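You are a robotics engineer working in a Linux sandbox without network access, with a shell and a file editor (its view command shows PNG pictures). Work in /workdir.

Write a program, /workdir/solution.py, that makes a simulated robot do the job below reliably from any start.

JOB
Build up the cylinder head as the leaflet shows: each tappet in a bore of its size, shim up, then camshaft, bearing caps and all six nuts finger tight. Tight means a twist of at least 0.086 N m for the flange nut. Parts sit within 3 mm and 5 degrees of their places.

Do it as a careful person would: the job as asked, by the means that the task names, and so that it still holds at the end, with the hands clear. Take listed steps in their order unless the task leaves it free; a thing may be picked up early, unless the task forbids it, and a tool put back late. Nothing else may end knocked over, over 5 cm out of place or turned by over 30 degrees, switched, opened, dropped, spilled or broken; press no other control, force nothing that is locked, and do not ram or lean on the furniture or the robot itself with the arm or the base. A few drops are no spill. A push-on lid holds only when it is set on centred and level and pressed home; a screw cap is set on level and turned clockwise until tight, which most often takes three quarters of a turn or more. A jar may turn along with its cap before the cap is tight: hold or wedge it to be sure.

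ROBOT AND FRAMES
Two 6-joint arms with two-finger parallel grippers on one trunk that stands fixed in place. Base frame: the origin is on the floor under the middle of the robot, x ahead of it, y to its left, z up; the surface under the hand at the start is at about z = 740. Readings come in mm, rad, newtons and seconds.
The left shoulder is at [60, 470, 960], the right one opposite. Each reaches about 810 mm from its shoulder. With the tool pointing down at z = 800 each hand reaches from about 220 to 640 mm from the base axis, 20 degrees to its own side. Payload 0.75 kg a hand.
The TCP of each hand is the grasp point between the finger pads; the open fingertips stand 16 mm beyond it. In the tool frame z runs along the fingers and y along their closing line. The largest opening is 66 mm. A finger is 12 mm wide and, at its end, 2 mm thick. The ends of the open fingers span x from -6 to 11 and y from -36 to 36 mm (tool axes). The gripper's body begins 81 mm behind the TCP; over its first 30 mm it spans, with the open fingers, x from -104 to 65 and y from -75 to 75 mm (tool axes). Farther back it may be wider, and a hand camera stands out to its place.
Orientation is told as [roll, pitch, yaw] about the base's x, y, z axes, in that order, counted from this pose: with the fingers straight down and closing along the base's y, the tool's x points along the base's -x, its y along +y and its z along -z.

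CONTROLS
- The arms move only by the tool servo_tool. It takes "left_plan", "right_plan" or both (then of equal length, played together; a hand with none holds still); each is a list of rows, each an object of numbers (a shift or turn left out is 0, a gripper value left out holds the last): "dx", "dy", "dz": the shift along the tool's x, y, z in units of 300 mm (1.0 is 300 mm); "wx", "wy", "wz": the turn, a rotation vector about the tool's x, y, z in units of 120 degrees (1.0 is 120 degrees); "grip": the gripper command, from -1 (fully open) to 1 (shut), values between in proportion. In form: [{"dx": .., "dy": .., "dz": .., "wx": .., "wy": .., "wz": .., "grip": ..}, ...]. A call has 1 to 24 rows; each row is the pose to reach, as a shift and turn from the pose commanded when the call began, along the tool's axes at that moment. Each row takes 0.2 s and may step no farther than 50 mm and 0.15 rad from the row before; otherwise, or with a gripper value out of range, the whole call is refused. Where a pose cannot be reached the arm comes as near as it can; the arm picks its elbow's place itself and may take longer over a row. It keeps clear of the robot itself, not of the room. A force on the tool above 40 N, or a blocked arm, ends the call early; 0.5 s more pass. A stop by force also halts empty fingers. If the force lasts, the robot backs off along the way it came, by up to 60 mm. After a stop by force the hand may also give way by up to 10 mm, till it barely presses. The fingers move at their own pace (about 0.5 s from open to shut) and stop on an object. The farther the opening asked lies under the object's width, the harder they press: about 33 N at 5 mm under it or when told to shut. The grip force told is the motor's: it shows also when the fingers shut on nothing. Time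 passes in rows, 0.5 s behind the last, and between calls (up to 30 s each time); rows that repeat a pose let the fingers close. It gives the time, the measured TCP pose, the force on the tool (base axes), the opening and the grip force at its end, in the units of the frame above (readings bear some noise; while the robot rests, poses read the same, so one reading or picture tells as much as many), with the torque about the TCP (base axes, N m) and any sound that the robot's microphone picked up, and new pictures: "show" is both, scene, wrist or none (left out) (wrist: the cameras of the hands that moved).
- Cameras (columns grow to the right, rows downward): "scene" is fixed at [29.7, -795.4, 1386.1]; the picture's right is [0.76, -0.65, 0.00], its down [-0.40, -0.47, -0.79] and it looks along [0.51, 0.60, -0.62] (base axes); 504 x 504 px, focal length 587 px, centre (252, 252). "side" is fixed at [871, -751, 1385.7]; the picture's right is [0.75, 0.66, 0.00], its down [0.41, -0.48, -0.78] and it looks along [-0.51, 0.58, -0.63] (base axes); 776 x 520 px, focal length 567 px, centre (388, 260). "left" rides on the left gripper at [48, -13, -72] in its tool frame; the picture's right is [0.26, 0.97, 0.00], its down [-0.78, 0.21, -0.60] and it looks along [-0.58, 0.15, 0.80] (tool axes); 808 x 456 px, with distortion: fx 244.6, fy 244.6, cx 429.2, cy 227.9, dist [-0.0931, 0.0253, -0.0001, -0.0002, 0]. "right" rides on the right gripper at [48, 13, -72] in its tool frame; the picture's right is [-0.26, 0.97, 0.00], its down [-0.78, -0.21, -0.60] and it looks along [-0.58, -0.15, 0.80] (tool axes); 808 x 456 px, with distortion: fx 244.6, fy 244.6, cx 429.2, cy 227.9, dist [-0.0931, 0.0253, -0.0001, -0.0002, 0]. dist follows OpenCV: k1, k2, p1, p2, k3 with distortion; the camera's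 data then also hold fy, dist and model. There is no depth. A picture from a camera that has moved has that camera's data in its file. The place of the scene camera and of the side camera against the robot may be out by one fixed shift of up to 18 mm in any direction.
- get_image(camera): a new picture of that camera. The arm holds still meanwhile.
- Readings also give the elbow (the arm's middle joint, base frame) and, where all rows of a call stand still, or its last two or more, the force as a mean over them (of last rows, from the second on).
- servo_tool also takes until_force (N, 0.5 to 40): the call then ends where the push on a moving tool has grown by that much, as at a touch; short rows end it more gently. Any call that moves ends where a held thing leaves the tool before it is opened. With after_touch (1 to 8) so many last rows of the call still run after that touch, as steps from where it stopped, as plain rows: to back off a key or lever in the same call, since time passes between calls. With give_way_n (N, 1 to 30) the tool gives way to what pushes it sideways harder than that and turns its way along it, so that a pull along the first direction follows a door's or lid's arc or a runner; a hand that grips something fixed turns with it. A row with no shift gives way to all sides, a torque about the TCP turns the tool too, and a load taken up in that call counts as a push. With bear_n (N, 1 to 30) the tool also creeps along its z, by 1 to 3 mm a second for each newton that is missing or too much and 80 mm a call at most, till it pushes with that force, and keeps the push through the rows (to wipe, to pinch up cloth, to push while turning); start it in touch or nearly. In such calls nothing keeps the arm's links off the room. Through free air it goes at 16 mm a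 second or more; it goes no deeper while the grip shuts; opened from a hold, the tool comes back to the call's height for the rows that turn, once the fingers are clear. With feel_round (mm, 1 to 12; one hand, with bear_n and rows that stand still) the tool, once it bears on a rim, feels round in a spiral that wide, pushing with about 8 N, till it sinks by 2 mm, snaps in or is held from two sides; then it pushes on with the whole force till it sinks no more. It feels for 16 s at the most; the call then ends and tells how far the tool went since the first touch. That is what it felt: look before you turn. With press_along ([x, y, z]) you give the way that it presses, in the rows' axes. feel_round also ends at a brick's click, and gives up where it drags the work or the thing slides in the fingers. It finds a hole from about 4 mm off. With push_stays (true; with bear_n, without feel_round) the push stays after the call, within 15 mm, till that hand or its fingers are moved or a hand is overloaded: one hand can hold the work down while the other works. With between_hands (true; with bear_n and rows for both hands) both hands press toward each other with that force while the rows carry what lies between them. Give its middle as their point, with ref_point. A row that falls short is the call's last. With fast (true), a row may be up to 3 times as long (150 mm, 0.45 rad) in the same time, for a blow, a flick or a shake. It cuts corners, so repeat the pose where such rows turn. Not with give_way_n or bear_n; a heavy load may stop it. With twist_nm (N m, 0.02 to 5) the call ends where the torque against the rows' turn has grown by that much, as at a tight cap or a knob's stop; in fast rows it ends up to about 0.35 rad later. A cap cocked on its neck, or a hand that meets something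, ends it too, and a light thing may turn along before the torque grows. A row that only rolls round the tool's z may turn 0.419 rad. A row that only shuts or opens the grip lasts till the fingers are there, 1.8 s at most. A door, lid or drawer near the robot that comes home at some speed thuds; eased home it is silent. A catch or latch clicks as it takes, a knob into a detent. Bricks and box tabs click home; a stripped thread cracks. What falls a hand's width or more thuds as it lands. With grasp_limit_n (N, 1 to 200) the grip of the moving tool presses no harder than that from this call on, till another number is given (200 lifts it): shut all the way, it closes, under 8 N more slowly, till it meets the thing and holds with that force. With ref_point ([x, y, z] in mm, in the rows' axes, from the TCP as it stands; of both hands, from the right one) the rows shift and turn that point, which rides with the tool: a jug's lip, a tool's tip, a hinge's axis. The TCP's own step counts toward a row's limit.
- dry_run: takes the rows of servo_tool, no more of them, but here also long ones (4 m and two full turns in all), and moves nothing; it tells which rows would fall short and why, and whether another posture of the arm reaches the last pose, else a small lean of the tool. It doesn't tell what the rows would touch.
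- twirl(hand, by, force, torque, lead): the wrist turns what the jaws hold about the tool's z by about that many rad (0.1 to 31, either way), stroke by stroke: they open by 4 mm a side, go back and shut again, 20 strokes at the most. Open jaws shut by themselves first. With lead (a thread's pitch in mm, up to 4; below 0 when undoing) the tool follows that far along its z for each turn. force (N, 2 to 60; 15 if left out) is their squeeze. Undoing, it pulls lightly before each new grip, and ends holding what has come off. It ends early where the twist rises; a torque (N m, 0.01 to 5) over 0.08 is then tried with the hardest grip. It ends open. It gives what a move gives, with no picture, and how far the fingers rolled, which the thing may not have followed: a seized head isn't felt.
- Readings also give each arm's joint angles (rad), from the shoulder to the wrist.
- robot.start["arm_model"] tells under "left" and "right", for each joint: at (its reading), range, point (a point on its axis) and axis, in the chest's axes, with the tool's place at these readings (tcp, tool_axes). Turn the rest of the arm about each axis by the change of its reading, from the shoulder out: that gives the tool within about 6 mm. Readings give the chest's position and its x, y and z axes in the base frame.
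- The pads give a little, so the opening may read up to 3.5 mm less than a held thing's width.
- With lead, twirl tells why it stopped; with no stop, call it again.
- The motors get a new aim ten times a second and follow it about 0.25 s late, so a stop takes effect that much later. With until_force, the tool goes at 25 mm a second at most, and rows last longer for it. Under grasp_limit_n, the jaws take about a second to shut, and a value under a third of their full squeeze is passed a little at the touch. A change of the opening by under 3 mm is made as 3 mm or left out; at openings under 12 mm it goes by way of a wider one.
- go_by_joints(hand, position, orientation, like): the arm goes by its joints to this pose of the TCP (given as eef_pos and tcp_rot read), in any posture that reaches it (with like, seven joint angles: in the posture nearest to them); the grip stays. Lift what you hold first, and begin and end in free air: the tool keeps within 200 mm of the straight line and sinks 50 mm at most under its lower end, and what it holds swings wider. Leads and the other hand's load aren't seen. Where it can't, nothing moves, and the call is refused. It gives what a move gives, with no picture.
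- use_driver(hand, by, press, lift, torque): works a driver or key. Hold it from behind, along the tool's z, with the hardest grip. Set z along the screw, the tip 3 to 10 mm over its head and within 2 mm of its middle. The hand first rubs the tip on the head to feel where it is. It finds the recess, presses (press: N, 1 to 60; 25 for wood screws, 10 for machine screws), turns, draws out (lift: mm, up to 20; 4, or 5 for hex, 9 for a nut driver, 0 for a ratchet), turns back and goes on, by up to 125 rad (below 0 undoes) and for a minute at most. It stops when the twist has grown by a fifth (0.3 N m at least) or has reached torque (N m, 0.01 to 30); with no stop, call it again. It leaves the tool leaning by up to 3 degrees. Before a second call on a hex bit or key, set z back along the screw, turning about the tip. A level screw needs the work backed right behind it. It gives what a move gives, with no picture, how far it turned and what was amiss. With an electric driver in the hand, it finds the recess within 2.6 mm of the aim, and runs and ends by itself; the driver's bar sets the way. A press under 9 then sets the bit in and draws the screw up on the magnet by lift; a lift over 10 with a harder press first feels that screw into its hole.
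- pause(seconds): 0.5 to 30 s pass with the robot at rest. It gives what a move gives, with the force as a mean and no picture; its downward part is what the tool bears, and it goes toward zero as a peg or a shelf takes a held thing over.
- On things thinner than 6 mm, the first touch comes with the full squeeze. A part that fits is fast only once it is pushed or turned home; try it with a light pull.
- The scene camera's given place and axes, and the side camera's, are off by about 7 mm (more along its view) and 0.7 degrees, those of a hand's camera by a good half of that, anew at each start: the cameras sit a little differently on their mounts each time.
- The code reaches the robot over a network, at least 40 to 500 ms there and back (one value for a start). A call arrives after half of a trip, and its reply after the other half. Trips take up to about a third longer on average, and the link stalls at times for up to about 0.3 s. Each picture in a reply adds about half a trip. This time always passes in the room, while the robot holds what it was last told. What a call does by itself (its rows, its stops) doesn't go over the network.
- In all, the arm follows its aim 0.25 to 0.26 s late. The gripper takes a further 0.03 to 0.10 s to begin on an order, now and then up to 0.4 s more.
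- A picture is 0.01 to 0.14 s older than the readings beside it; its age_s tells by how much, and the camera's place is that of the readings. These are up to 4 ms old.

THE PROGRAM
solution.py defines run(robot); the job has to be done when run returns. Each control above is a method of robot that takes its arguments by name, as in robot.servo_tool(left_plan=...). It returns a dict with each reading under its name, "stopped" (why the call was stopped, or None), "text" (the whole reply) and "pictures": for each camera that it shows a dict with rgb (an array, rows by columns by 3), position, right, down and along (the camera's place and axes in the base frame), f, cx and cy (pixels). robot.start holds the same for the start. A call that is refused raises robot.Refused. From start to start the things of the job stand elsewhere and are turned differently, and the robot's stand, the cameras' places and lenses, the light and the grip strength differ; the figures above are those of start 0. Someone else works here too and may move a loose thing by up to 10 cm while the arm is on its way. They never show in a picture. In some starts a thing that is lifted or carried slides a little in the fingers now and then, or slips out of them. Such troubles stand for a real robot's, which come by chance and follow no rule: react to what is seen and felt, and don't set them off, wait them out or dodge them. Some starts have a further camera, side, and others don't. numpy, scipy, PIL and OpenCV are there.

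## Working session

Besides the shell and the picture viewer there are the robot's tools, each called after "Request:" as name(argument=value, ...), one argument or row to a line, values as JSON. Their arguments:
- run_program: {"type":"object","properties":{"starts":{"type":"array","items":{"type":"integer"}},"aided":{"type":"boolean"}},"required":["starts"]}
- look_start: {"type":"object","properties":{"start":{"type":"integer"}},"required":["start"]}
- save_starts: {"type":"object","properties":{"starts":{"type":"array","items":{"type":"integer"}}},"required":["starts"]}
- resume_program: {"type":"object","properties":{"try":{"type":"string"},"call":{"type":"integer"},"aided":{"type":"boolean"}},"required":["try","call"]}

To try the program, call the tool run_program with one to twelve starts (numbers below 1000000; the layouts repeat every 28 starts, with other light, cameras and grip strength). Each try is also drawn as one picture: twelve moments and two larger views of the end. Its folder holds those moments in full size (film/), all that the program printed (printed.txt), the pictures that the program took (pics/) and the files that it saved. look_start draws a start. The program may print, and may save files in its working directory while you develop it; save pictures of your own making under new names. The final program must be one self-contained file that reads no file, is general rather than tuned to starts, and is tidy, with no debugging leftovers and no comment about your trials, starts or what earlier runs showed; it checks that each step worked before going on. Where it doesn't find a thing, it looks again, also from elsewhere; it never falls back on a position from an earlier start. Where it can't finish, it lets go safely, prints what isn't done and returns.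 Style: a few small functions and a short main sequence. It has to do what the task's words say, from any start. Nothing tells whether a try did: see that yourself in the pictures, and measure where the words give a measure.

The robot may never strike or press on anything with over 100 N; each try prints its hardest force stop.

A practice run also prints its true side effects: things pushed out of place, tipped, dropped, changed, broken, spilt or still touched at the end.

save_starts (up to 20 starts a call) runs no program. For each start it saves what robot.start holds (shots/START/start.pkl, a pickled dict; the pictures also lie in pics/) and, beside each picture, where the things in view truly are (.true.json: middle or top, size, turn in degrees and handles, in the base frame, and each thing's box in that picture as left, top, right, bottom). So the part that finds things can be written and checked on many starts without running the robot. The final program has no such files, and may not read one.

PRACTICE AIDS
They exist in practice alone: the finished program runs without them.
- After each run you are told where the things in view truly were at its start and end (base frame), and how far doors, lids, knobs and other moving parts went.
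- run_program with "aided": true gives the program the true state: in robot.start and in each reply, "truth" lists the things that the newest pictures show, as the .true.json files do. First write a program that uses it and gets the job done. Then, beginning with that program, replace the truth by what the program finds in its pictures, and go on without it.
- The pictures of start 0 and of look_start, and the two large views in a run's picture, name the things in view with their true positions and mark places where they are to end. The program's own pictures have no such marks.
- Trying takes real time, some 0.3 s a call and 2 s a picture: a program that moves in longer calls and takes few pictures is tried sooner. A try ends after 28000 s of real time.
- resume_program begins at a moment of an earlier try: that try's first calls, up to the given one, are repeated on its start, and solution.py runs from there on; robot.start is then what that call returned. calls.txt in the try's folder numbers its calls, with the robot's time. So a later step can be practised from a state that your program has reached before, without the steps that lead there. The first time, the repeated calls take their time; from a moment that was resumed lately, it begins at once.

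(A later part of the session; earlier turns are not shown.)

```bash
cd /workdir && cat src/7_job.py
```

```text
# ---------------------------------------------------------------- the job

BENCH_MIDDLE = np.array([500.0, -40.0, DECK])
CAMSHAFT_WEIGHT, THREAD_PITCH = 13.0, 1.25


def find_head(view, centre, span, yaws):
    frames = [upright(centre, yaw) for yaw in yaws]
    match = sweep(view, HEAD, frames, span, 6, [0.1, 0.1, 0.1, 40, 40, 40], 4)[0]
    trace("find_head", match[:2], match.frame[:3, 3]) #D
    return match.frame if match.share > 0.5 and match.count > 120 else None


def find_camshaft(view, frames):
    """Sweeps for the camshaft; as its lobes repeat, one way of lining them up has to match clearly best."""
    shifts = [shift(along * X) for along in (-52, -40, -12, 0, 12, 40, 52)]
    turns = [turn(roll * DEG * X) for roll in range(0, 360, 20)]
    repeats = [shift(92 * step * X) @ turn(120 * step * DEG * X) @ spin for step in (-1, 0, 1) for spin in spins(2)]
    first = sweep(view, CAMSHAFT.shape, frames, 270, 6, STANDING, 12)[0]
    for moves in (shifts, turns, repeats, turns, repeats):
        if first.count < 55:
            return []
        matches = [fit([(view, CAMSHAFT.shape)], first.frame @ move, [0.3, 0.1, 0.1, 8, 8, 8]) for move in moves]
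        *_, second, first = sorted(matches, key=lambda match: match.evidence)
    return [first] if first.evidence > second.evidence + 6 else []


def calibrate_arm(arm, arms, gauge):
    """Finds the head, and learns from several sights of it how the arm's readings err."""
    for along in (0, 120, -120):
        arm.swing(arm.vantage(BENCH_MIDDLE + along * Y, 330))
        seen = find_head(arm.view(), BENCH_MIDDLE + along * Y, 200, np.arange(66, 115, 6) * DEG)
        if seen is not None:
            break
    else:
        raise Trouble("the cylinder head was not found")
    gauge = gauge or Gauge(arms, upright([*seen[:2, 3], DECK], heading(seen)))
    gauge.add(arm, seen)
    for along, distance, *angles in ((0, 230, 45, 0, 0), (60, 200, 35, 35, 0), (-60, 200, 35, -35, 0),
                                     (60, 210, 5, 0, 50), (-60, 210, 5, 0, -50)):
        arm.swing(arm.vantage(carried(gauge.head, [along, 0, 30]), distance, *np.radians(angles)))
        seen = find_head(arm.view(), gauge.head[:3, 3], 24, [heading(gauge.head)])
        if seen is not None:
            trace("before", deviation(gauge.head, seen)) #D
            gauge.add(arm, seen)
    trace("offsets", np.degrees(arm.offsets), gauge.head[:3, 3], np.degrees(heading(gauge.head))) #D
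    arm.swing(arm.parking)
    return gauge


class Job:
    def __init__(self, robot):
        self.arms = Arm(robot, "left"), Arm(robot, "right")
        self.scene, self.last_seen = Scene(self.arms, upright(BENCH_MIDDLE, 90 * DEG)), {}
        self.lost, self.empty_spots = set(), []
        self.drift, self.current = np.eye(4), None

    def calibrate(self):
        gauge = None
        for arm in self.arms:
            arm.jump(arm.parking)
            arm.find_mount()
        for arm in self.arms:
            gauge = calibrate_arm(arm, self.arms, gauge)
        self.scene.head = gauge.head
        beside = [330, 60, -60], [330, 20, -60], [20, 165, -60], [-330, 0, -60], [-330, 60, -60]
        self.last_seen = {kind.name: carried(gauge.head, offset) for kind, offset in zip(KINDS, beside)}

    # ------------------------------------------------------------ moving

    def park(self, arm):
        if length(arm.tool[:3, 3] - arm.parking[:3, 3]) > 60:
            self.cross(arm, arm.parking)

    def travel(self, arm, tool):
        self.park(self.arms[arm is self.arms[0]])
        self.drift = np.eye(4)
        self.cross(arm, tool)

    def cross(self, arm, tool):
        """Rises as far as the things on the way need, swings across and comes down to the pose."""
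        reach = EASY_REACH if arm.weight else FULL_REACH
        for height in range(780, 1060, 20):
            start, end = (arm.drawn_in(raised(end, max(height - end[2, 3], 0)), reach) for end in (arm.tool, tool))
            if self.scene.leeway(arm, [arm.motors_for(start), *arm.arc(start, end)]) > 18:
                break
        trace("cross", arm.side, height, tool[:3, 3], level=1) #D
        if height > arm.tool[2, 3]:
            arm.slide(start, 12)
        arm.swing(end)
        if height > tool[2, 3]:
            arm.slide(tool, 10)

    def hoist(self, arm, tool):
        """Where the shoulder is too weak to rise as far as this pose needs, lifts with the hand folded in."""
        if arm.motors_for(tool)[1] < arm.motors[1] - 0.04 and arm.torque(arm.motors) > SHOULDER_LIFTS:
            arm.slide(raised(arm.tool, 50))
            ways = [arm.folding(aside, slope, arm.motors_for(raised(tool, 80))[1])
                    for aside in np.arange(-6, 7) * 0.15 for slope in np.arange(8, 16) * 0.05]
            ways = [way for way in ways if self.scene.leeway(arm, way) > 10]
            if not ways:
                raise Trouble(f"no room to lift the {arm.load.kind.name}")
            arm.follow(min(ways, key=lambda way: arm.torque(way[-32])))

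    def recover(self):
        """Gets the arms going again after a stop, and notes a part that has left the fingers."""
        for arm in self.arms:
            if arm.load and arm.opening < arm.hold.width - 6:
                self.forget(arm.load)
                arm.load, arm.weight = None, 0.0
            if arm.astray:
                arm.slide(raised(arm.tool, 40 + arm.weight), 8)
                with contextlib.suppress(Trouble):
                    arm.jump(arm.drawn_in(arm.tool, EASY_REACH))

    # ------------------------------------------------------------ looking

    def look(self, arm):
        view = arm.view()
        view.blinds += self.scene.things()
        return view

    def forget(self, part):
        trace("LOST", part.kind.name, part.frame[:3, 3], versus(part)) #D
        self.scene.parts.remove(part)
        self.last_seen[part.kind.name] = part.middle
        self.lost.add(part.kind.name)

    def note(self, view, kind, match):
        """Takes a match for a part of this sort, if it is sure and not in line with one that is known."""
        part, eye = Part(kind, match.frame), view.camera[:3, 3]
        share, count = (0.53, 140) if kind is CAMSHAFT else (0.75, 44)
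        share += 0.07 * sum(length(part.middle - spot) < 10 for spot in self.empty_spots)
        known = any(length(np.cross(other.middle - eye, unit(part.middle - eye))) < 14 for other in self.scene.parts)
        if match.share > share and match.count > count and not known and self.scene.missing(kind):
            self.scene.parts.append(part)
            if kind.name not in self.lost:
                self.scene.first_places.append((kind, part.frame))
            if kind is CAMSHAFT and self.scene.cradle is None and abs(part.frame[2, 3] - PLATE - 28) < 7:
                self.scene.cradle = upright([*part.frame[:2, 3], PLATE], heading(part.frame))
            trace("found", kind.name, match[:2], to_six(match.frame) * [57, 57, 57, 1, 1, 1], versus(part)) #D

    def survey(self, view, centre):
        """Adds what stands round this point and is not known yet; a part that was lost may lie in any way."""
        for kind in KINDS:
            lost = kind.name in self.lost
            levels = [BENCH + 1] + [self.scene.head[2, 3]] * lost
            for lying, level in itertools.product(kind.rests if lost or kind is CAMSHAFT else kind.rests[:1], levels):
                frames = [upright([*centre, level], yaw) @ lying.frame for yaw in lying.yaws]
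                if self.scene.missing(kind):
                    for match in (find_camshaft(view, frames) if kind is CAMSHAFT else
                                  sweep(view, kind.shape, frames, 150, lying.step, STANDING, 12)):
                        if -18 < match.frame[2, 3] - frames[0][2, 3] < 14 or kind is CAMSHAFT:
                            self.note(view, kind, match)

    def search(self, kind, views):
        """Looks over the bench, from where the parts of this sort are likeliest, until all are known."""
        offsets = sorted(itertools.product(range(-330, 331, 110), range(-900, 901, 180)), key=length)
        centres = [centre for centre in self.last_seen[kind.name][:2] + offsets
                   if 200 < centre[0] < self.scene.head[0, 3] + 230 and abs(centre[1]) < 620]
        for centre in centres[:views]:
            if not self.scene.missing(kind):
                return
            arm = self.arms[int(centre[1] < 0)]
            if arm.opening < 60:
                arm.grip(66)
            self.travel(arm, arm.vantage(np.r_[centre, BENCH + 15], 255, 10 * DEG))
            view = self.look(arm)
            keep("survey", view, arm, self, centre=centre) #D
            self.survey(view, centre)

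    def locate(self, arm, part):
        """Finds a loose part again, close to where it was last seen."""
        view, before = self.look(arm), part.frame
        match = refind(view, part.kind.shape, [before], part.spread(STANDING))
        trace("locate", match[:2], deviation(part.frame, match.frame)) #D
        keep("locate", view, arm, self, part=part, match=match) #D
        if match.share < (0.3 if part.kind is CAMSHAFT else 0.45) or match.count < 15:
            self.forget(part)
            self.empty_spots.append(part.middle)
            raise Trouble(f"the {part.kind.name} is not where it was")
        part.frame = match.frame
        if apart(before, part.frame)[0] > 10 * DEG:
            raise Trouble(f"the {part.kind.name} has turned")

    def find_drift(self, view):
        """Notes the small motion from where the head is known to be to where this picture has it."""
        head = self.scene.head
        pivot = shift(carried(inverse(head), view.camera[:3, 3] + 100 * view.camera[:3, 2]))
        match = fit([(view, HEAD)], self.drift @ head, [0.01, 0.01, 0.01, 2, 2, 2], pivot=pivot)
        trace("head", match[:2], deviation(self.scene.head, match.frame)) #D
        if match.count > 40 and match.share > 0.4:
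            self.drift = match.frame @ inverse(head)

    def check_load(self, arm, by_head=False):
        """Finds how the part lies in the fingers, and where the head is; a part that has slid needs a new plan."""
        part, view = arm.load, self.look(arm)
        match = find_in_hand(view, part.kind.shape, part.frame, part.spread(IN_HAND), arm.grasp @ shift(PAD))
        trace("in hand", match[:2], deviation(arm.hold.tool @ shift(PAD), inverse(match.frame) @ arm.tool @ shift(PAD)), "w", arm.opening) #D
        keep("hand", view, arm, self, part=part, match=match) #D
        if match.share > 0.3:
            part.frame, arm.grasp = match.frame, inverse(match.frame) @ arm.tool
        if np.any(apart(arm.hold.tool @ shift(PAD), arm.grasp @ shift(PAD)) > [7 * DEG, 4]):
            arm.hold = arm.hold._replace(tool=arm.grasp)
            raise Trouble(f"the {part.kind.name} has slid in the fingers")
        if by_head:
            self.find_drift(view)

    def inspect(self, arm, part, home):
        """Finds a part that was let go; gives how far over its home it sits, or infinity if it is not in line."""
        view = self.look(arm)
        self.find_drift(view)
        match = refind(view, part.kind.shape, [part.frame, self.drift @ home], part.spread(SEATED))
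        part.frame = inverse(self.drift) @ match.frame
        error = to_six(inverse(home) @ part.frame)
        trace("inspect", match[:2], error * [57, 57, 57, 1, 1, 1], versus(part)) #D
        keep("inspect", view, arm, self, part=part, match=match) #D
        if match.share < 0.3:
            self.forget(part)
            raise Trouble(f"the {part.kind.name} is gone")
        in_line = length(error[3:5]) < 2.5 and length(error[:2]) < (4 if part.kind is CAMSHAFT else 5) * DEG
        return error[5] if in_line else np.inf

    # ------------------------------------------------------------ handling

    def take(self, arm, part, hold):
        part.frame = self.scene.choose_stop(arm, part, hold, [Stop(part.frame)]).frame
        arm.grip(min(hold.width + 30, 66))
        self.travel(arm, raised(part.frame @ hold.tool, 45))
        self.locate(arm, part)
        arm.grip(self.scene.widest(part.frame @ hold.tool, hold.width, part))
        arm.slide(raised(part.frame @ hold.tool, 10))
        self.locate(arm, part)
        goal = carried(part.frame @ hold.tool, PAD)
        arm.centre(goal, PAD, 1.0)
        arm.lower(goal, PAD)
        self.locate(arm, part)
        error = to_six(shift(-PAD) @ inverse(arm.tool) @ part.frame @ hold.tool @ shift(PAD))
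        trace("grasp error", error * [57, 57, 57, 1, 1, 1], versus(part)) #D
        if length(error[3:]) > 4:
            raise Trouble(f"the fingers missed the {part.kind.name}")
        arm.grip(0, 3)
        trace("shut", arm.opening, hold.width) #D
        if not -3.5 < arm.opening - hold.width < 2.5:
            arm.let_go(hold.width + 8)
            raise Trouble(f"the fingers did not close on the {part.kind.name}")
        arm.grasp = hold.tool @ shift(PAD) @ inverse(from_six(error * [0, 1, 0, 1, 0, 1])) @ shift(-PAD)
        arm.load, arm.hold = part, hold

    def lift(self, arm):
        arm.weight = CAMSHAFT_WEIGHT * (arm.load.kind is CAMSHAFT)
        for rise in (1, 35)[not arm.weight:]:
            arm.slide(raised(arm.tool, rise))
        self.check_load(arm)

    def put(self, arm, stop):
        """Sets the held part down at a stop and lets go; at its seat it first has to go in."""
        part, by_head = arm.load, stop.frame[2, 3] > DECK - 25
        guided, leeway = stop.guided, part.kind.leeway if stop.guided else 5
        self.hoist(arm, stop.frame @ arm.grasp)
        self.travel(arm, raised(stop.frame @ arm.grasp, guided + 25))
        self.check_load(arm, by_head)
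        arm.slide(raised(self.drift @ stop.frame @ arm.grasp, guided + 8), 4)
        for within in (1.2, 0.4) if guided else (1.2,):
            self.check_load(arm, by_head)
            spot, foot = (self.drift @ stop.frame)[:3, 3], inverse(arm.grasp)[:3, 3]
            arm.centre(spot + (guided + 3) * Z, foot, within)
        arm.lower(spot - (0 if guided else 2) * Z, foot, guided)
        self.check_load(arm, by_head)
        trace("lowered", deviation(self.drift @ stop.frame, part.frame)) #D
        if part.frame[2, 3] - (self.drift @ stop.frame)[2, 3] > leeway:
            raise Trouble(f"the {part.kind.name} would not go down")
        self.release(arm)

    def roll(self, arm, stop):
        """Turns the camshaft where it lies in its saddles."""
        axis = [*arm.load.frame[:2, 3], stop.frame[2, 3] - CAMSHAFT.aim]
        arm.slide(pose(stop.frame[:3, :3], axis) @ arm.grasp)
        self.release(arm)

    def release(self, arm):
        arm.let_go(self.scene.widest(arm.tool, arm.opening + 1, arm.load))
        arm.slide(raised(arm.tool, 35))

    def transfer(self, seat):
        """Makes the next move that brings a part nearer to its seat, and gives that part."""
        home, move = self.scene.head @ seat.frame, self.put
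        arm = next((arm for arm in self.arms if arm.load), None)
        if arm:
            part, stops = arm.load, self.scene.plan(arm.load, seat, True)[2]
        else:
            part = self.next_part(seat)
            arm, hold, stops = self.scene.plan(part, seat)
            if part.kind is CAMSHAFT and np.all(np.abs(carried(inverse(home), part.frame[:3, 3])) < [2.5, 5, 8]):
                move = self.roll
            self.take(arm, part, hold)
            if move == self.put:
                self.lift(arm)
        stop = self.scene.choose_stop(arm, part, arm.hold, stops)
        trace("STOP", move.__name__, "seat" if stop.guided else "relay", stop.frame[:3, 3], "lean", np.degrees(lean(stop.frame)), "hand", 180 - np.degrees(lean(stop.frame @ arm.hold.tool))) #D
        move(arm, stop)
        if stop.guided:
            home = pose((stop.frame if part.kind in (CAP, NUT) else home)[:3, :3], home[:3, 3])
            if self.inspect(arm, part, home) < (NUT.entry - 2 if part.kind is NUT else 2.5):
                part.seat = seat
        else:
            part.frame = pose(stop.frame[:3, :3], part.frame[:3, 3])
        return part

    def next_part(self, seat):
        """The loose part for this seat: the one that is on its way, or else the nearest."""
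        where = (self.scene.head @ seat.frame)[:3, 3]
        for views in (4, 60):
            self.search(seat.kind, views)
            loose = [part for part in self.scene.parts if part.kind is seat.kind and not part.seat]
            if loose:
                return min(loose, key=lambda part: length(part.middle - where) + 1000 * (part is not self.current))
        raise Missing(f"no further {seat.kind.name} was found")

    def fill(self, seat):
        """Moves parts until one sits in this seat, and tightens it if it is a nut."""
        for _ in range(8):
            part = next((part for part in self.scene.parts if part.seat is seat), None)
            if part:
                return self.tighten(part) if part.kind is NUT else None
            self.current = self.transfer(seat)
        raise Trouble(f"the {seat.kind.name} does not sit right")

    def tighten(self, nut):
        """Runs a nut down in strokes of a sixth of a turn, until it stays and forces the fingers apart."""
        arm, hold, azimuth = self.scene.plan_strokes(nut)
        home = self.scene.head @ nut.seat.frame
        arm.grip(24)
        self.travel(arm, upright(nut.frame[:3, 3] + 28 * Z, azimuth - SIXTH / 2) @ hold.tool)
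        height = np.clip(self.inspect(arm, nut, pose(nut.frame[:3, :3], home[:3, 3])), 0, NUT.entry)
        foot, angle = upright((self.drift @ home)[:3, 3], azimuth), (azimuth - heading(nut.frame)) % SIXTH
        trace("TIGHTEN", arm.side, tilt_of(hold), np.degrees(azimuth), np.degrees(angle), float(height)) #D
        arm.slide(foot @ upright(height * Z, -angle) @ hold.tool, 4)
        arm.grip(0)
        arm.follow(arm.stroke(raised(foot, height), hold.tool, angle, SIXTH))
        for _ in range(60):
            tight = arm.ratchet(raised(foot, height), hold.tool, height < 1.2)
            height = max(height - THREAD_PITCH / 6, 0)
            if tight:
                break
        arm.let_go(24)
        arm.slide(raised(arm.tool, 30))
        nut.frame = upright(foot[:3, 3], heading(arm.tool))
        if not (self.inspect(arm, nut, upright(home[:3, 3], heading(arm.tool))) < 2 and tight):
            raise Trouble("the flange nut is not tight")

    # ------------------------------------------------------------ persisting

    def persist(self, tries, step, *arguments):
        """Does a step, and begins it again when it goes wrong."""
        for left in reversed(range(tries)):
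            try:
                self.recover()
                return step(*arguments)
            except Trouble as trouble:
                trace("TROUBLE", trouble) #D
                self.troubled(trouble) #D
                if isinstance(trouble, Missing) or not left:
                    raise

    def withdraw(self, arm):
        """Puts down what the hand still holds and takes it out of the way."""
        if arm.load:
            stops = [Stop(frame) for frame in self.scene.relays(arm.load)]
            self.put(arm, self.scene.choose_stop(arm, arm.load, arm.hold, stops))
        arm.grip(min(arm.opening + 8, 66))
        self.park(arm)


def run(robot):
    robot = Spy(robot) #D
    job, undone = Job(robot), list(SEATS)
    try:
        job.persist(3, job.calibrate)
        for kind in KINDS:
            job.persist(3, job.search, kind, 8)
        save(job, "found") #D
        for seat in SEATS:
            job.persist(15, job.fill, seat)
            del undone[0]
            save(job, "seat%d" % (15 - len(undone))) #D
    except Trouble as trouble:
        print(f"Stopped: {trouble}. Not done:", ", ".join(seat.kind.name for seat in undone))
    for arm in job.arms:
        with contextlib.suppress(Trouble):
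            job.persist(3, job.withdraw, arm)
    trace("END", len(undone)) #D
```

```bash
cd /workdir && cat src/6_plan.py
```

```text
# ---------------------------------------------------------------- planning

Stop = namedtuple("Stop", "frame cost guided", defaults=(0, 0))
Stop.__doc__ = "A pose to let a part go in; at its seat it has by then gone some way into a guide."


class Scene:
    """What is known of the bench, and which ways of moving a part it leaves free."""

    def __init__(self, arms, head):
        self.arms, self.head, self.cradle = arms, head, None
        self.parts, self.first_places = [], []

    def things(self, without=None):
        leaflet = self.head @ shift([0, -200, BENCH - DECK]) @ turn(32 * DEG * X)
        fixtures = [(HEAD, self.head), (BEAM, np.eye(4)), (LEAFLET, leaflet)]
        fixtures += [(CRADLE, self.cradle)] * (self.cradle is not None)
        return fixtures + [(part.kind.shape, part.frame) for part in self.parts if part is not without]

    def missing(self, kind):
        return sum(seat.kind is kind for seat in SEATS) - sum(part.kind is kind for part in self.parts)

    def clearance(self, tools, points, without, enough):
        """For each pose, how near these points of the tool come to anything; the hand's body gets a margin."""
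        spots = carried(tools, points).reshape(-1, 3)
        margins = np.tile(np.clip(-points[:, 2] / 8 - 4, 0, 12), len(tools))
        gaps = np.minimum(spots[:, 2] - BENCH + 1 - margins, enough)
        for shape, frame in self.things(without):
            corners, near = carried(frame, shape.skin()), np.arange(len(spots))
            for axis in (2, 1, 0):
                low, high, values = corners[:, axis].min(), corners[:, axis].max(), spots[near, axis]
                near = near[(values > low - enough - 12) & (values < high + enough + 12)]
            if len(near):
                distances = shape.distance(carried(inverse(frame), spots[near]))
                gaps[near] = np.minimum(gaps[near], distances - margins[near])
        return gaps.reshape(len(tools), -1).min(1)

    def leeway(self, arm, path):
        """How near the hand and its load come to anything on the way through these motor angles."""
        points = gripper_points(arm.opening, arm.opening)
        if arm.load:
            points = np.r_[points, carried(inverse(arm.grasp), arm.load.kind.shape.skin())]
        tools = np.array([links(arm.shoulder, motors + arm.offsets)[-1] for motors in path])
        return self.clearance(tools, points, arm.load, 20).min()

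    def widest(self, tool, width, part):
        """How far the fingers may open round a part."""
        return next((opening for opening in np.minimum(width + np.array([16, 12, 8]), 66)
                     if self.clearance(tool[None], gripper_points(width, opening), part, 3)[0] > 1.5), width + 5)

    def effort(self, arm, tools, width, part):
        """What it costs the arm to hold something that wide in each pose; a further move would cost 1."""
        room = np.minimum(arm.room(tools), arm.room(raised(tools, 40)))
        steep = np.maximum(np.pi - lean(tools) - 50 * DEG, 0)
        strain = 3 * np.maximum(arm.motors_for(tools)[:, 1] - 0.8, 0) if part.kind is CAMSHAFT else 0
        ease, fits = np.zeros(len(tools)), (room > 0) & (steep < 25 * DEG)
        if fits.any():
            gap = self.clearance(tools[fits], gripper_points(width, width + 5), part, 2.8)
            ease[fits] = np.minimum(room[fits] / 0.15, (gap - 0.3) / 2.5)
        return np.where(ease > 0, 3 * (1 - ease) ** 2 + np.maximum(0.6 - room, 0) / 3 + steep + strain, np.inf)

    def efforts(self, arm, part, holds, frames):
        """The effort of each hold on the part, were it in each of these poses and spun the best way."""
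        poses = (np.array(frames)[:, None] @ part.kind.spins).reshape(-1, 4, 4)
        return np.transpose([self.effort(arm, poses @ hold.tool, hold.width, part).reshape(len(frames), -1).min(1)
                             for hold in holds])

    def goals(self, seat, cramped):
        """The stops at which a part may be let go at its seat."""
        frame, guided = raised(self.head @ seat.frame, seat.kind.aim), seat.kind.entry - seat.kind.aim
        if seat.kind is CAMSHAFT:
            ways = [(0, 0), (0, 2.5)] + [(roll, 5) for roll in range(-180, 180, 10) if cramped]
            return [Stop(raised(frame, drop) @ turn(roll * DEG * X), 1.5 * bool(roll) + abs(roll) / 25 + drop / 6,
                         guided - drop) for roll, drop in ways]
        if seat.kind is NUT:
            return [Stop(frame @ spin, 0, guided) for spin in spins(36)[:6]]
        stops, mouth = [Stop(frame, 0, guided)], shift(frame[:3, 3] + (guided + 2) * Z)
        if cramped and seat.kind is not CAP:
            stops += [Stop(mouth @ turn(way * DEG * Z) @ turn(-tilt * DEG * Y) @ shift(-4 * Z), 1 + tilt / 10, guided)
                      for tilt in (7, 14, 21) for way in (-45, 0, 45)]
        return stops

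    def relays(self, part):
        """Poses in which a part can be put down, to be taken again in another way."""
        kind = part.kind
        firsts = [frame for other, frame in self.first_places if other is kind]
        if kind is CAMSHAFT:
            return firsts
        spots = [frame[:3, 3] for frame in firsts]
        if kind is not CAP:
            spots += [carried(self.head, [along, side, 0]) for along in (-126, -46, 46, 126) for side in (-33, 33)]
        if kind in (CAP, NUT) and self.cradle is not None:
            spots += [carried(self.cradle, along * X) for along in (-46, -23, 0)]
        others = [other.middle for other in self.parts if other is not part and not other.seat]
        spots = [spot for spot in spots if all(length(spot - other) > 40 for other in others)]
        frames = [upright(spot, yaw * DEG) for spot in spots for yaw in range(0, 360 // len(kind.spins), 10)]
        for spot, lying, yaw in itertools.product(spots[:part.fallen], kind.rests[1:], range(0, 360, 20)):
            frame = upright(spot, yaw * DEG) @ lying.frame
            frames.append(shift((spot - carried(frame, kind.shape.middle)) * [1, 1, 0]) @ frame)
        return frames

    def plan(self, part, seat, thorough=False):
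        """The arm and hold to take a part with, and the stops for it, each with the cost of the way from there."""
        holds = part.kind.holds + part.kind.rolls * part.fallen
        stops = self.goals(seat, thorough) + [Stop(frame, np.inf) for frame in self.relays(part) if thorough]
        frames, costs, guided = map(np.array, zip(*stops))
        efforts = np.array([self.efforts(arm, part, holds, [part.frame, *frames]) for arm in self.arms])
        for _ in range(5):
            totals = efforts + (efforts[:, 1:] + costs[:, None]).min(1, keepdims=True) + [hold.cost + 1 for hold in holds]
            costs = np.where(guided, costs, totals[:, 1:].min((0, 2)))
        side, hold = np.unravel_index(totals[:, 0].argmin(), totals[:, 0].shape)
        if totals[side, 0, hold] > 2.2 and not thorough:
            return self.plan(part, seat, True)
        if totals[side, 0, hold] == np.inf and not any(arm.load for arm in self.arms):
            raise Trouble(f"no way to bring the {part.kind.name} to its place")
        trace("PLAN", part.kind.name, part.frame[:3, 3], self.arms[side].side, float(totals[side, 0, hold]), "tilt", tilt_of(holds[hold])) #D
        return self.arms[side], holds[hold], [Stop(*stop) for stop in zip(frames, costs, guided)]

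    def choose_stop(self, arm, part, hold, stops):
        """Of these stops and their spins, the best for an arm that holds the part so."""
        stops = [stop._replace(frame=stop.frame @ spin) for stop in stops for spin in part.kind.spins]
        frames, costs, _ = map(np.array, zip(*stops))
        costs = costs + self.effort(arm, frames @ hold.tool, hold.width, part)
        if costs.min() == np.inf:
            raise Trouble(f"no room for the hand with the {part.kind.name}")
        return stops[costs.argmin()]

    def plan_strokes(self, nut):
        """The arm, the hold and the azimuth at which a clockwise sixth of a turn begins."""
        choices = []
        for arm, hold in itertools.product(self.arms, NUT.holds):
            efforts = [self.effort(arm, shift(nut.frame[:3, 3] - drop * Z) @ spins(72) @ hold.tool, 18, nut)
                       for drop in (0, NUT.aim)]
            costs = hold.cost + np.max([np.roll(efforts, back, 1) for back in range(13)], axis=(0, 1))
            choices.append((costs.min(), arm, hold, costs.argmin() * 5 * DEG))
        cost, *choice = min(choices, key=lambda choice: choice[0])
        trace("strokes cost", float(cost)) #D
        if cost == np.inf:
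            raise Trouble("no room to turn the nut")
        return choice
```

```bash
cd /workdir && cat src/1_geometry.py src/2_shapes.py
```

```text
"""Builds up the cylinder head: tappets, camshaft, bearing caps and nuts.

The hand cameras match the edges of simple models of the parts. The bolted head
serves as a gauge by which both arms learn the errors of their joints.
Lengths are in mm and angles in rad; a pose is a 4 x 4 matrix.
"""
import contextlib
import itertools
from collections import namedtuple

import cv2
import numpy as np
from scipy.spatial.transform import Rotation

X, Y, Z = np.eye(3)
DEG, SIXTH = np.pi / 180, np.pi / 3
DOWN = np.diag([-1.0, 1.0, -1.0, 1.0])


class Trouble(Exception):
    """A step that did not work."""


class Missing(Trouble):
    """A part that is nowhere to be seen."""


# ---------------------------------------------------------------- geometry

def length(v):
    return np.linalg.norm(v, axis=-1)


def unit(v):
    return v / (length(v)[..., None] + 1e-12)


def pose(rotation, position):
    result = np.eye(4)
    result[:3, :3], result[:3, 3] = rotation, position
    return result


def shift(vector):
    return pose(np.eye(3), vector)


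def turn(vector):
    return pose(cv2.Rodrigues(np.array(vector, float))[0], 0)


def from_six(six):
    return shift(six[3:]) @ turn(six[:3])


def to_six(frame):
    return np.r_[Rotation.from_matrix(frame[:3, :3]).as_rotvec(), frame[:3, 3]]


def inverse(frame):
    return pose(frame[:3, :3].T, -frame[:3, :3].T @ frame[:3, 3])


def carried(frame, points):
    """Where the points lie that ride with a frame, or with each of many frames."""
    origin = frame[:3, 3] if frame.ndim == 2 else frame[:, None, :3, 3]
    return np.asarray(points, float) @ np.swapaxes(frame[..., :3, :3], -1, -2) + origin


def apart(one, other):
    """By what angle and how far two poses differ."""
    return length(to_six(inverse(one) @ other).reshape(2, 3))


def heading(frame):
    return np.arctan2(frame[1, 0], frame[0, 0])


def lean(frame):
    return np.arccos(np.clip(frame[..., 2, 2], -1, 1))


def upright(position, yaw=0.0):
    return shift(position) @ turn(yaw * Z)


def raised(frame, height):
    return shift(height * Z) @ frame


def pointing(azimuth, tilt, skew=0.0):
    """Tool axes with the fingers down, then swung out towards the azimuth by the tilt."""
    return turn(azimuth * Z) @ turn(skew * X) @ turn(-tilt * Y) @ DOWN


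# ---------------------------------------------------------------- models

def brightness(rgb):
    return rgb @ np.float32([0.45, 0.45, 0.1])


def whiteness(rgb):
    """Measured partly by ratios, so that steel shows its edges whatever it mirrors."""
    return 0.7 * rgb.min(2) + 25 * np.log(rgb.min(2) + 10)


def warmth(rgb):
    return rgb[..., 0] - 0.6 * rgb[..., 2]


def shade(rgb):
    return 16 * np.sqrt(rgb.max(2))


def not_black(rgb):
    return np.minimum(rgb.max(2), 130)


class Shape:
    """The edges that a thing shows in a picture, and the solids that it is made of.

    An edge sample holds: point, tangent, way into its face, the face's normal, and
    whether that face is brighter (1), darker (-1) or either (0) than what lies beyond.
    """

    def __init__(self, colour=brightness):
        self.colour = colour
        self.edges, self.outlines, self.blocks, self.rods, self.pits = [], [], [], [], []
        self.low, self.high = np.full(3, np.inf), np.full(3, -np.inf)

    def line(self, start, end, inward, normal, sign, count):
        start, end = np.array(start, float), np.array(end, float)
        for part in (np.arange(count) + 0.5) / count:
            self.edges.append(np.r_[start + part * (end - start), unit(end - start), inward, normal, sign])

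    def ring(self, centre, radius, sign, count, axis=Z):
        first = np.cross(Y, axis)
        for angle in np.arange(count) * 2 * np.pi / count:
            out = first * np.cos(angle) + np.cross(axis, first) * np.sin(angle)
            self.edges.append(np.r_[centre + radius * out, np.cross(axis, out), -out, axis, sign])

    def groove(self, low, high, radius, count):
        for angle in np.arange(count) * 2 * np.pi / count:
            out, along = turn(angle * Z)[:3, :2].T
            for height, inward in ((low, Z), (high, -Z)):
                self.edges.append(np.r_[radius * out + height * Z, along, inward, unit(out - 0.15 * Z), -1])

    def box(self, corner, opposite):
        low, high = np.minimum(corner, opposite), np.maximum(corner, opposite)
        self.blocks.append((np.r_[np.eye(3), -np.eye(3)], np.r_[high, -low]))
        self.low, self.high = np.minimum(self.low, low), np.maximum(self.high, high)

    def rod(self, start, end, radius, sign=0, counts=None):
        """A cylinder; counts tells how many samples its sides and its two ends get."""
        start, end = np.array(start, float), np.array(end, float)
        self.rods.append((start, end, radius))
        girth = radius * (1 - unit(end - start))
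        self.low, self.high = np.minimum(self.low, start - girth), np.maximum(self.high, end + girth)
        if counts:
            self.outlines.append((start, end, radius, sign, counts))

    @property
    def middle(self):
        return (self.low + self.high) / 2

    def skin(self):
        """Points on the box that encloses the thing."""
        ticks = [np.linspace(low, high, 2 + int((high - low) / 20)) for low, high in zip(self.low, self.high)]
        return np.array(list(itertools.product(*ticks)))

    def samples(self, eye):
        rows = [np.reshape(self.edges, (-1, 13))]
        for start, end, radius, sign, counts in self.outlines:
            axis = unit(end - start)
            along = (eye - start) @ axis
            across = eye - start - along * axis
            front = unit(across)
            side = np.cross(axis, front)
            limit = np.arccos(min(radius / (length(across) + 1e-6), 1))
            parts = (np.arange(counts[0])[:, None] + 0.5) / max(counts[0], 1)
            for way in (-1, 1):
                out = front * np.cos(limit) + way * side * np.sin(limit)
                rows.append(np.c_[start + parts * (end - start) + radius * out,
                                  np.tile(np.r_[axis, -out, front, sign], (counts[0], 1))])
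            for centre, count, inward in ((start, counts[1], axis), (end, counts[2], -axis)):
                parts = (2 * np.arange(count)[:, None] + 1) / max(count, 1) - 1
                facing = (eye - centre) @ inward < 0
                angles = np.pi + parts * (np.pi - limit) if facing else parts * limit
                out = front * np.cos(angles) + side * np.sin(angles)
                rows.append(np.c_[centre + radius * out, np.cross(axis, out), -out if facing else 0 * out + inward,
                                  np.tile(np.r_[unit(eye - centre), sign], (count, 1))])
        return np.vstack(rows)

    def hides(self, points, eye, margin=-0.3):
        """Which points the solids hide from the eye."""
        rays = eye - points + 1e-9
        hidden, sunk = np.zeros((2, len(points)), bool)
        for centre, radius in self.pits:
            rise = (centre[2] - points[:, 2]) / rays[:, 2]
            inside = (length((points - centre)[:, :2]) < radius + 0.1) & (rise > 1e-4)
            hidden |= inside & (length((points + rise[:, None] * rays - centre)[:, :2]) > radius - 1)
            sunk |= inside
        for index, (normals, limits) in enumerate(self.blocks):
            speed = rays @ normals.T
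            cross = (limits + margin - points @ normals.T) / speed
            enter, leave = np.where(speed < 0, cross, 0).max(1), np.where(speed > 0, cross, 1).min(1)
            hidden |= (leave > np.maximum(enter, 0)) & ~(sunk & (index == 0))
        for start, end, radius in self.rods:
            axis = unit(end - start)
            along, speed = (points - start) @ axis, rays @ axis
            ends = np.array([-margin - along, length(end - start) + margin - along]) / speed
            enter, leave = np.maximum(ends.min(0), 0), np.minimum(ends.max(0), 1)
            off, drift = points - start - along[:, None] * axis, rays - speed[:, None] * axis
            nearest = np.clip(-(off * drift).sum(1) / ((drift ** 2).sum(1) + 1e-9), enter, leave)
            hidden |= (leave > enter) & (length(off + nearest[:, None] * drift) < radius + margin)
        return hidden

    def distance(self, points):
        """How far each point lies from the solids."""
        gaps = [length(np.maximum(points @ normals.T - limits, 0)) for normals, limits in self.blocks]
        for start, end, radius in self.rods:
            axis = unit(end - start)
            along = (points - start) @ axis
            across = length(points - start - along[..., None] * axis) - radius
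            gaps.append(np.hypot(np.maximum(across, 0), np.maximum(np.maximum(-along, along - length(end - start)), 0)))
        return np.min(gaps, axis=0)


BENCH, PLATE, DECK = 740.0, 751.0, 814.0
SADDLES, STUD_SIDE, BORE_SIDE = (-92.0, 0.0, 92.0), 23.0, 26.1
SADDLE_TOP, STUD_TOP, BORE_DEPTH = 28.9, 61.3, 15.3
FINGERTIP = 16.8


def head_shape():
    """Origin in the middle of the deck, x towards the sprocket end."""
    shape = Shape()
    shape.box([-146.3, -59.6, BENCH - DECK], [146.3, 59.6, 0])
    for way in (-1, 1):
        shape.line([way * 146.3, -50, 0], [way * 146.3, 50, 0], -way * X, Z, 1, 20)
        shape.line([-146.3, way * 59.6, 4.3], [146.3, way * 59.6, 4.3], -way * Y, Z, 1, 40)
        shape.box([-146.3, way * 52.6, 0], [146.3, way * 59.6, 4.3])
        for along in (-119.1, -101.1, 101.1, 119.1):
            shape.ring(np.array([along, way * 74, -58.7]), 4.9, 1, 6)
    for saddle in SADDLES:
        for along, radius in ((saddle + BORE_SIDE, 17.0), (saddle - BORE_SIDE, 14.55)):
            shape.ring(along * X, radius, -1, 32)
            shape.ring(along * X - BORE_DEPTH * Z, 8.4, -1, 16)
            shape.pits.append((along * X, radius))
        shape.box([saddle - 8, -31.7, 0], [saddle + 8, 31.7, SADDLE_TOP - 12.2])
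        for way in (-1, 1):
            face, end, top = saddle + way * 7.75, way * 31.7, SADDLE_TOP
            shape.box([saddle - 8, way * 9.8, 0], [saddle + 8, end, top])
            shape.rod([saddle, way * STUD_SIDE, top], [saddle, way * STUD_SIDE, STUD_TOP], 3.65, -1, (8, 4, 6))
            shape.line([face, -31.7, 0], [face, 31.7, 0], Z, way * X, -1, 12)
            shape.line([saddle - 7, end, 0], [saddle + 7, end, 0], Z, way * Y, -1, 4)
            shape.line([saddle - 7, end, top], [saddle + 7, end, top], -Z, way * Y, -1, 4)
            shape.line([saddle - 7, way * 12.2, top], [saddle + 7, way * 12.2, top], way * Y, Z, 1, 4)
            for side in (-1, 1):
                shape.line([face, side * 12.2, top], [face, side * 31.7, top], -Z, way * X, -1, 5)
                shape.line([face, side * 31.7, 0], [face, side * 31.7, top], -side * Y, way * X, 0, 5)
    return shape


def finger_shape(opening):
    """Both fingers in the tool frame; each is a wedge that widens away from its tip."""
    shape = Shape(not_black)
    shape.low, shape.high = np.array([-30, -80, -90]), np.array([30, 80, FINGERTIP])
    for way in (-1, 1):
        inner = opening / 2 + 0.15
        tip = np.array([0, way * inner, FINGERTIP])
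        far, near = np.array([-0.36, way * 0.099, -1]), np.array([0.21, way * 0.412, -1])
        shape.line(tip + 7.1 * X, tip - 0.8 * X, -Z, -Z, -1, 8)
        shape.line(tip - 1.53 * X + far, tip - 1.53 * X + 50 * far, X, X - Z, -1, 24)
        corner = tip + [7.8, way * 2.88, 0]
        shape.line(corner + near, corner + 33 * near, -X, -X - Z, -1, 24)
        normals = unit(np.array([Z, [1, 0, 0.21], [-1, 0, 0.36], [0, -way, -0.099], [0, way, 0.412]]))
        shape.blocks.append((normals, (normals * [tip, corner, tip - 1.53 * X, tip, corner]).sum(1)))
    return shape


def tappet_shape(radius):
    shape = Shape(whiteness)
    shape.rod(0 * Z, 27 * Z, radius)
    shape.ring(27 * Z, radius - 0.4, 1, 30)
    shape.ring(27 * Z, radius - 2.62, -1, 42)
    shape.groove(12, 15, radius, 30)
    return shape


def cap_shape():
    shape = Shape(whiteness)
    shape.box([-7.9, -31.85, 0], [7.9, 31.85, 20])
    for way in (-1, 1):
        shape.line([way * 7.9, -31, 20], [way * 7.9, 31, 20], -way * X, Z, 1, 20)
        shape.line([-7, way * 31.85, 20], [7, way * 31.85, 20], -way * Y, Z, 1, 8)
        shape.ring(np.array([0, way * STUD_SIDE, 20]), 4.45, -1, 16)
    return shape


def nut_shape():
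    shape = Shape(warmth)
    shape.rod(0 * Z, 12 * Z, 6.6)
    shape.ring(12 * Z, 4.08, -1, 30)
    for side in range(6):
        out, along = turn(side * 60 * DEG * Z)[:3, :2].T
        shape.line(6.66 * out - 3.2 * along + 12 * Z, 6.66 * out + 3.2 * along + 12 * Z, -out, Z, 1, 5)
    return shape


def camshaft_shape():
    """Origin in the middle journal, x towards the sprocket, the outer lobes' noses up."""
    shape = Shape(shade)
    shape.rod(-133.3 * X, 173.7 * X, 12, 0, (40, 0, 0))
    lobes = [saddle + way * BORE_SIDE for saddle in SADDLES for way in (-1, 1)]
    for lobe, roll in zip(lobes, (0, 120, 120, -120, -120, 0)):
        nose = turn(roll * DEG * X)[:3, 2]
        for out, radius, count in ((0, 16.4, 10), (8.1, 11.7, 8), (16.3, 7, 6)):
            shape.rod((lobe - 6) * X + out * nose, (lobe + 6) * X + out * nose, radius, -1, (3, count, count))
        for way in (-1, 1):
            shape.ring((lobe + 6 * way) * X, 12, 1, 20, way * X)
    for collar in (81, 103):
        shape.rod((collar - 1.2) * X, (collar + 1.2) * X, 15.5, 0, (0, 10, 10))
    shape.rod(159.5 * X, 164 * X, 28, -1, (2, 20, 20))
    return shape


def cradle_shape():
    """Origin in the middle of the plate's top."""
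    shape = slab_shape([-114.5, -27.5, BENCH - PLATE], [114.5, 27.5, 0])
    for post in (-92, 46):
        shape.box([post - 5.5, -25, 0], [post + 5.5, 25, 30])
    return shape


def slab_shape(corner, opposite):
    shape = Shape()
    shape.box(corner, opposite)
    return shape


def gripper_points(closed, opening):
    """Points on the skin of the hand, with the fingers anywhere between the two openings."""
    points = []
    for back in (0, 2, 5, 9, 14, 20, 26, 33, 40, 47, 54, 61, 70, 80):
        thin = -1.5 - 0.36 * min(back, 60), 7.8 + 0.21 * min(back, 60) + 8 * (48 < back < 70)
        wide = np.linspace(closed / 2 + 0.1 * back, opening / 2 + 2.3 + 0.41 * min(back, 48), 2 + (back > 5))
        points += itertools.product(np.linspace(*thin, 3 + back // 30), [*wide, *-wide], [FINGERTIP - back])
    points += itertools.product((-22, 25), np.linspace(-77, 77, 11), (-81, -100))
    points += itertools.product((-30, 30), (-35, 35), (-130, -165, -200))
    bumps = (47, -80), (57, -70), (66, -80), (57, -90), (35, -80), (-50, -112), (-75, -102), (-104, -90), (-124, -125)
    return np.array(points + [(x, y, z) for x, z in bumps for y in (-24, -8, 8, 24)])


HEAD, CRADLE = head_shape(), cradle_shape()
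BEAM, LEAFLET = slab_shape([-150, -650, BENCH], [205, 650, 915]), slab_shape([-220, -60, 0], [260, 0, 310])
```

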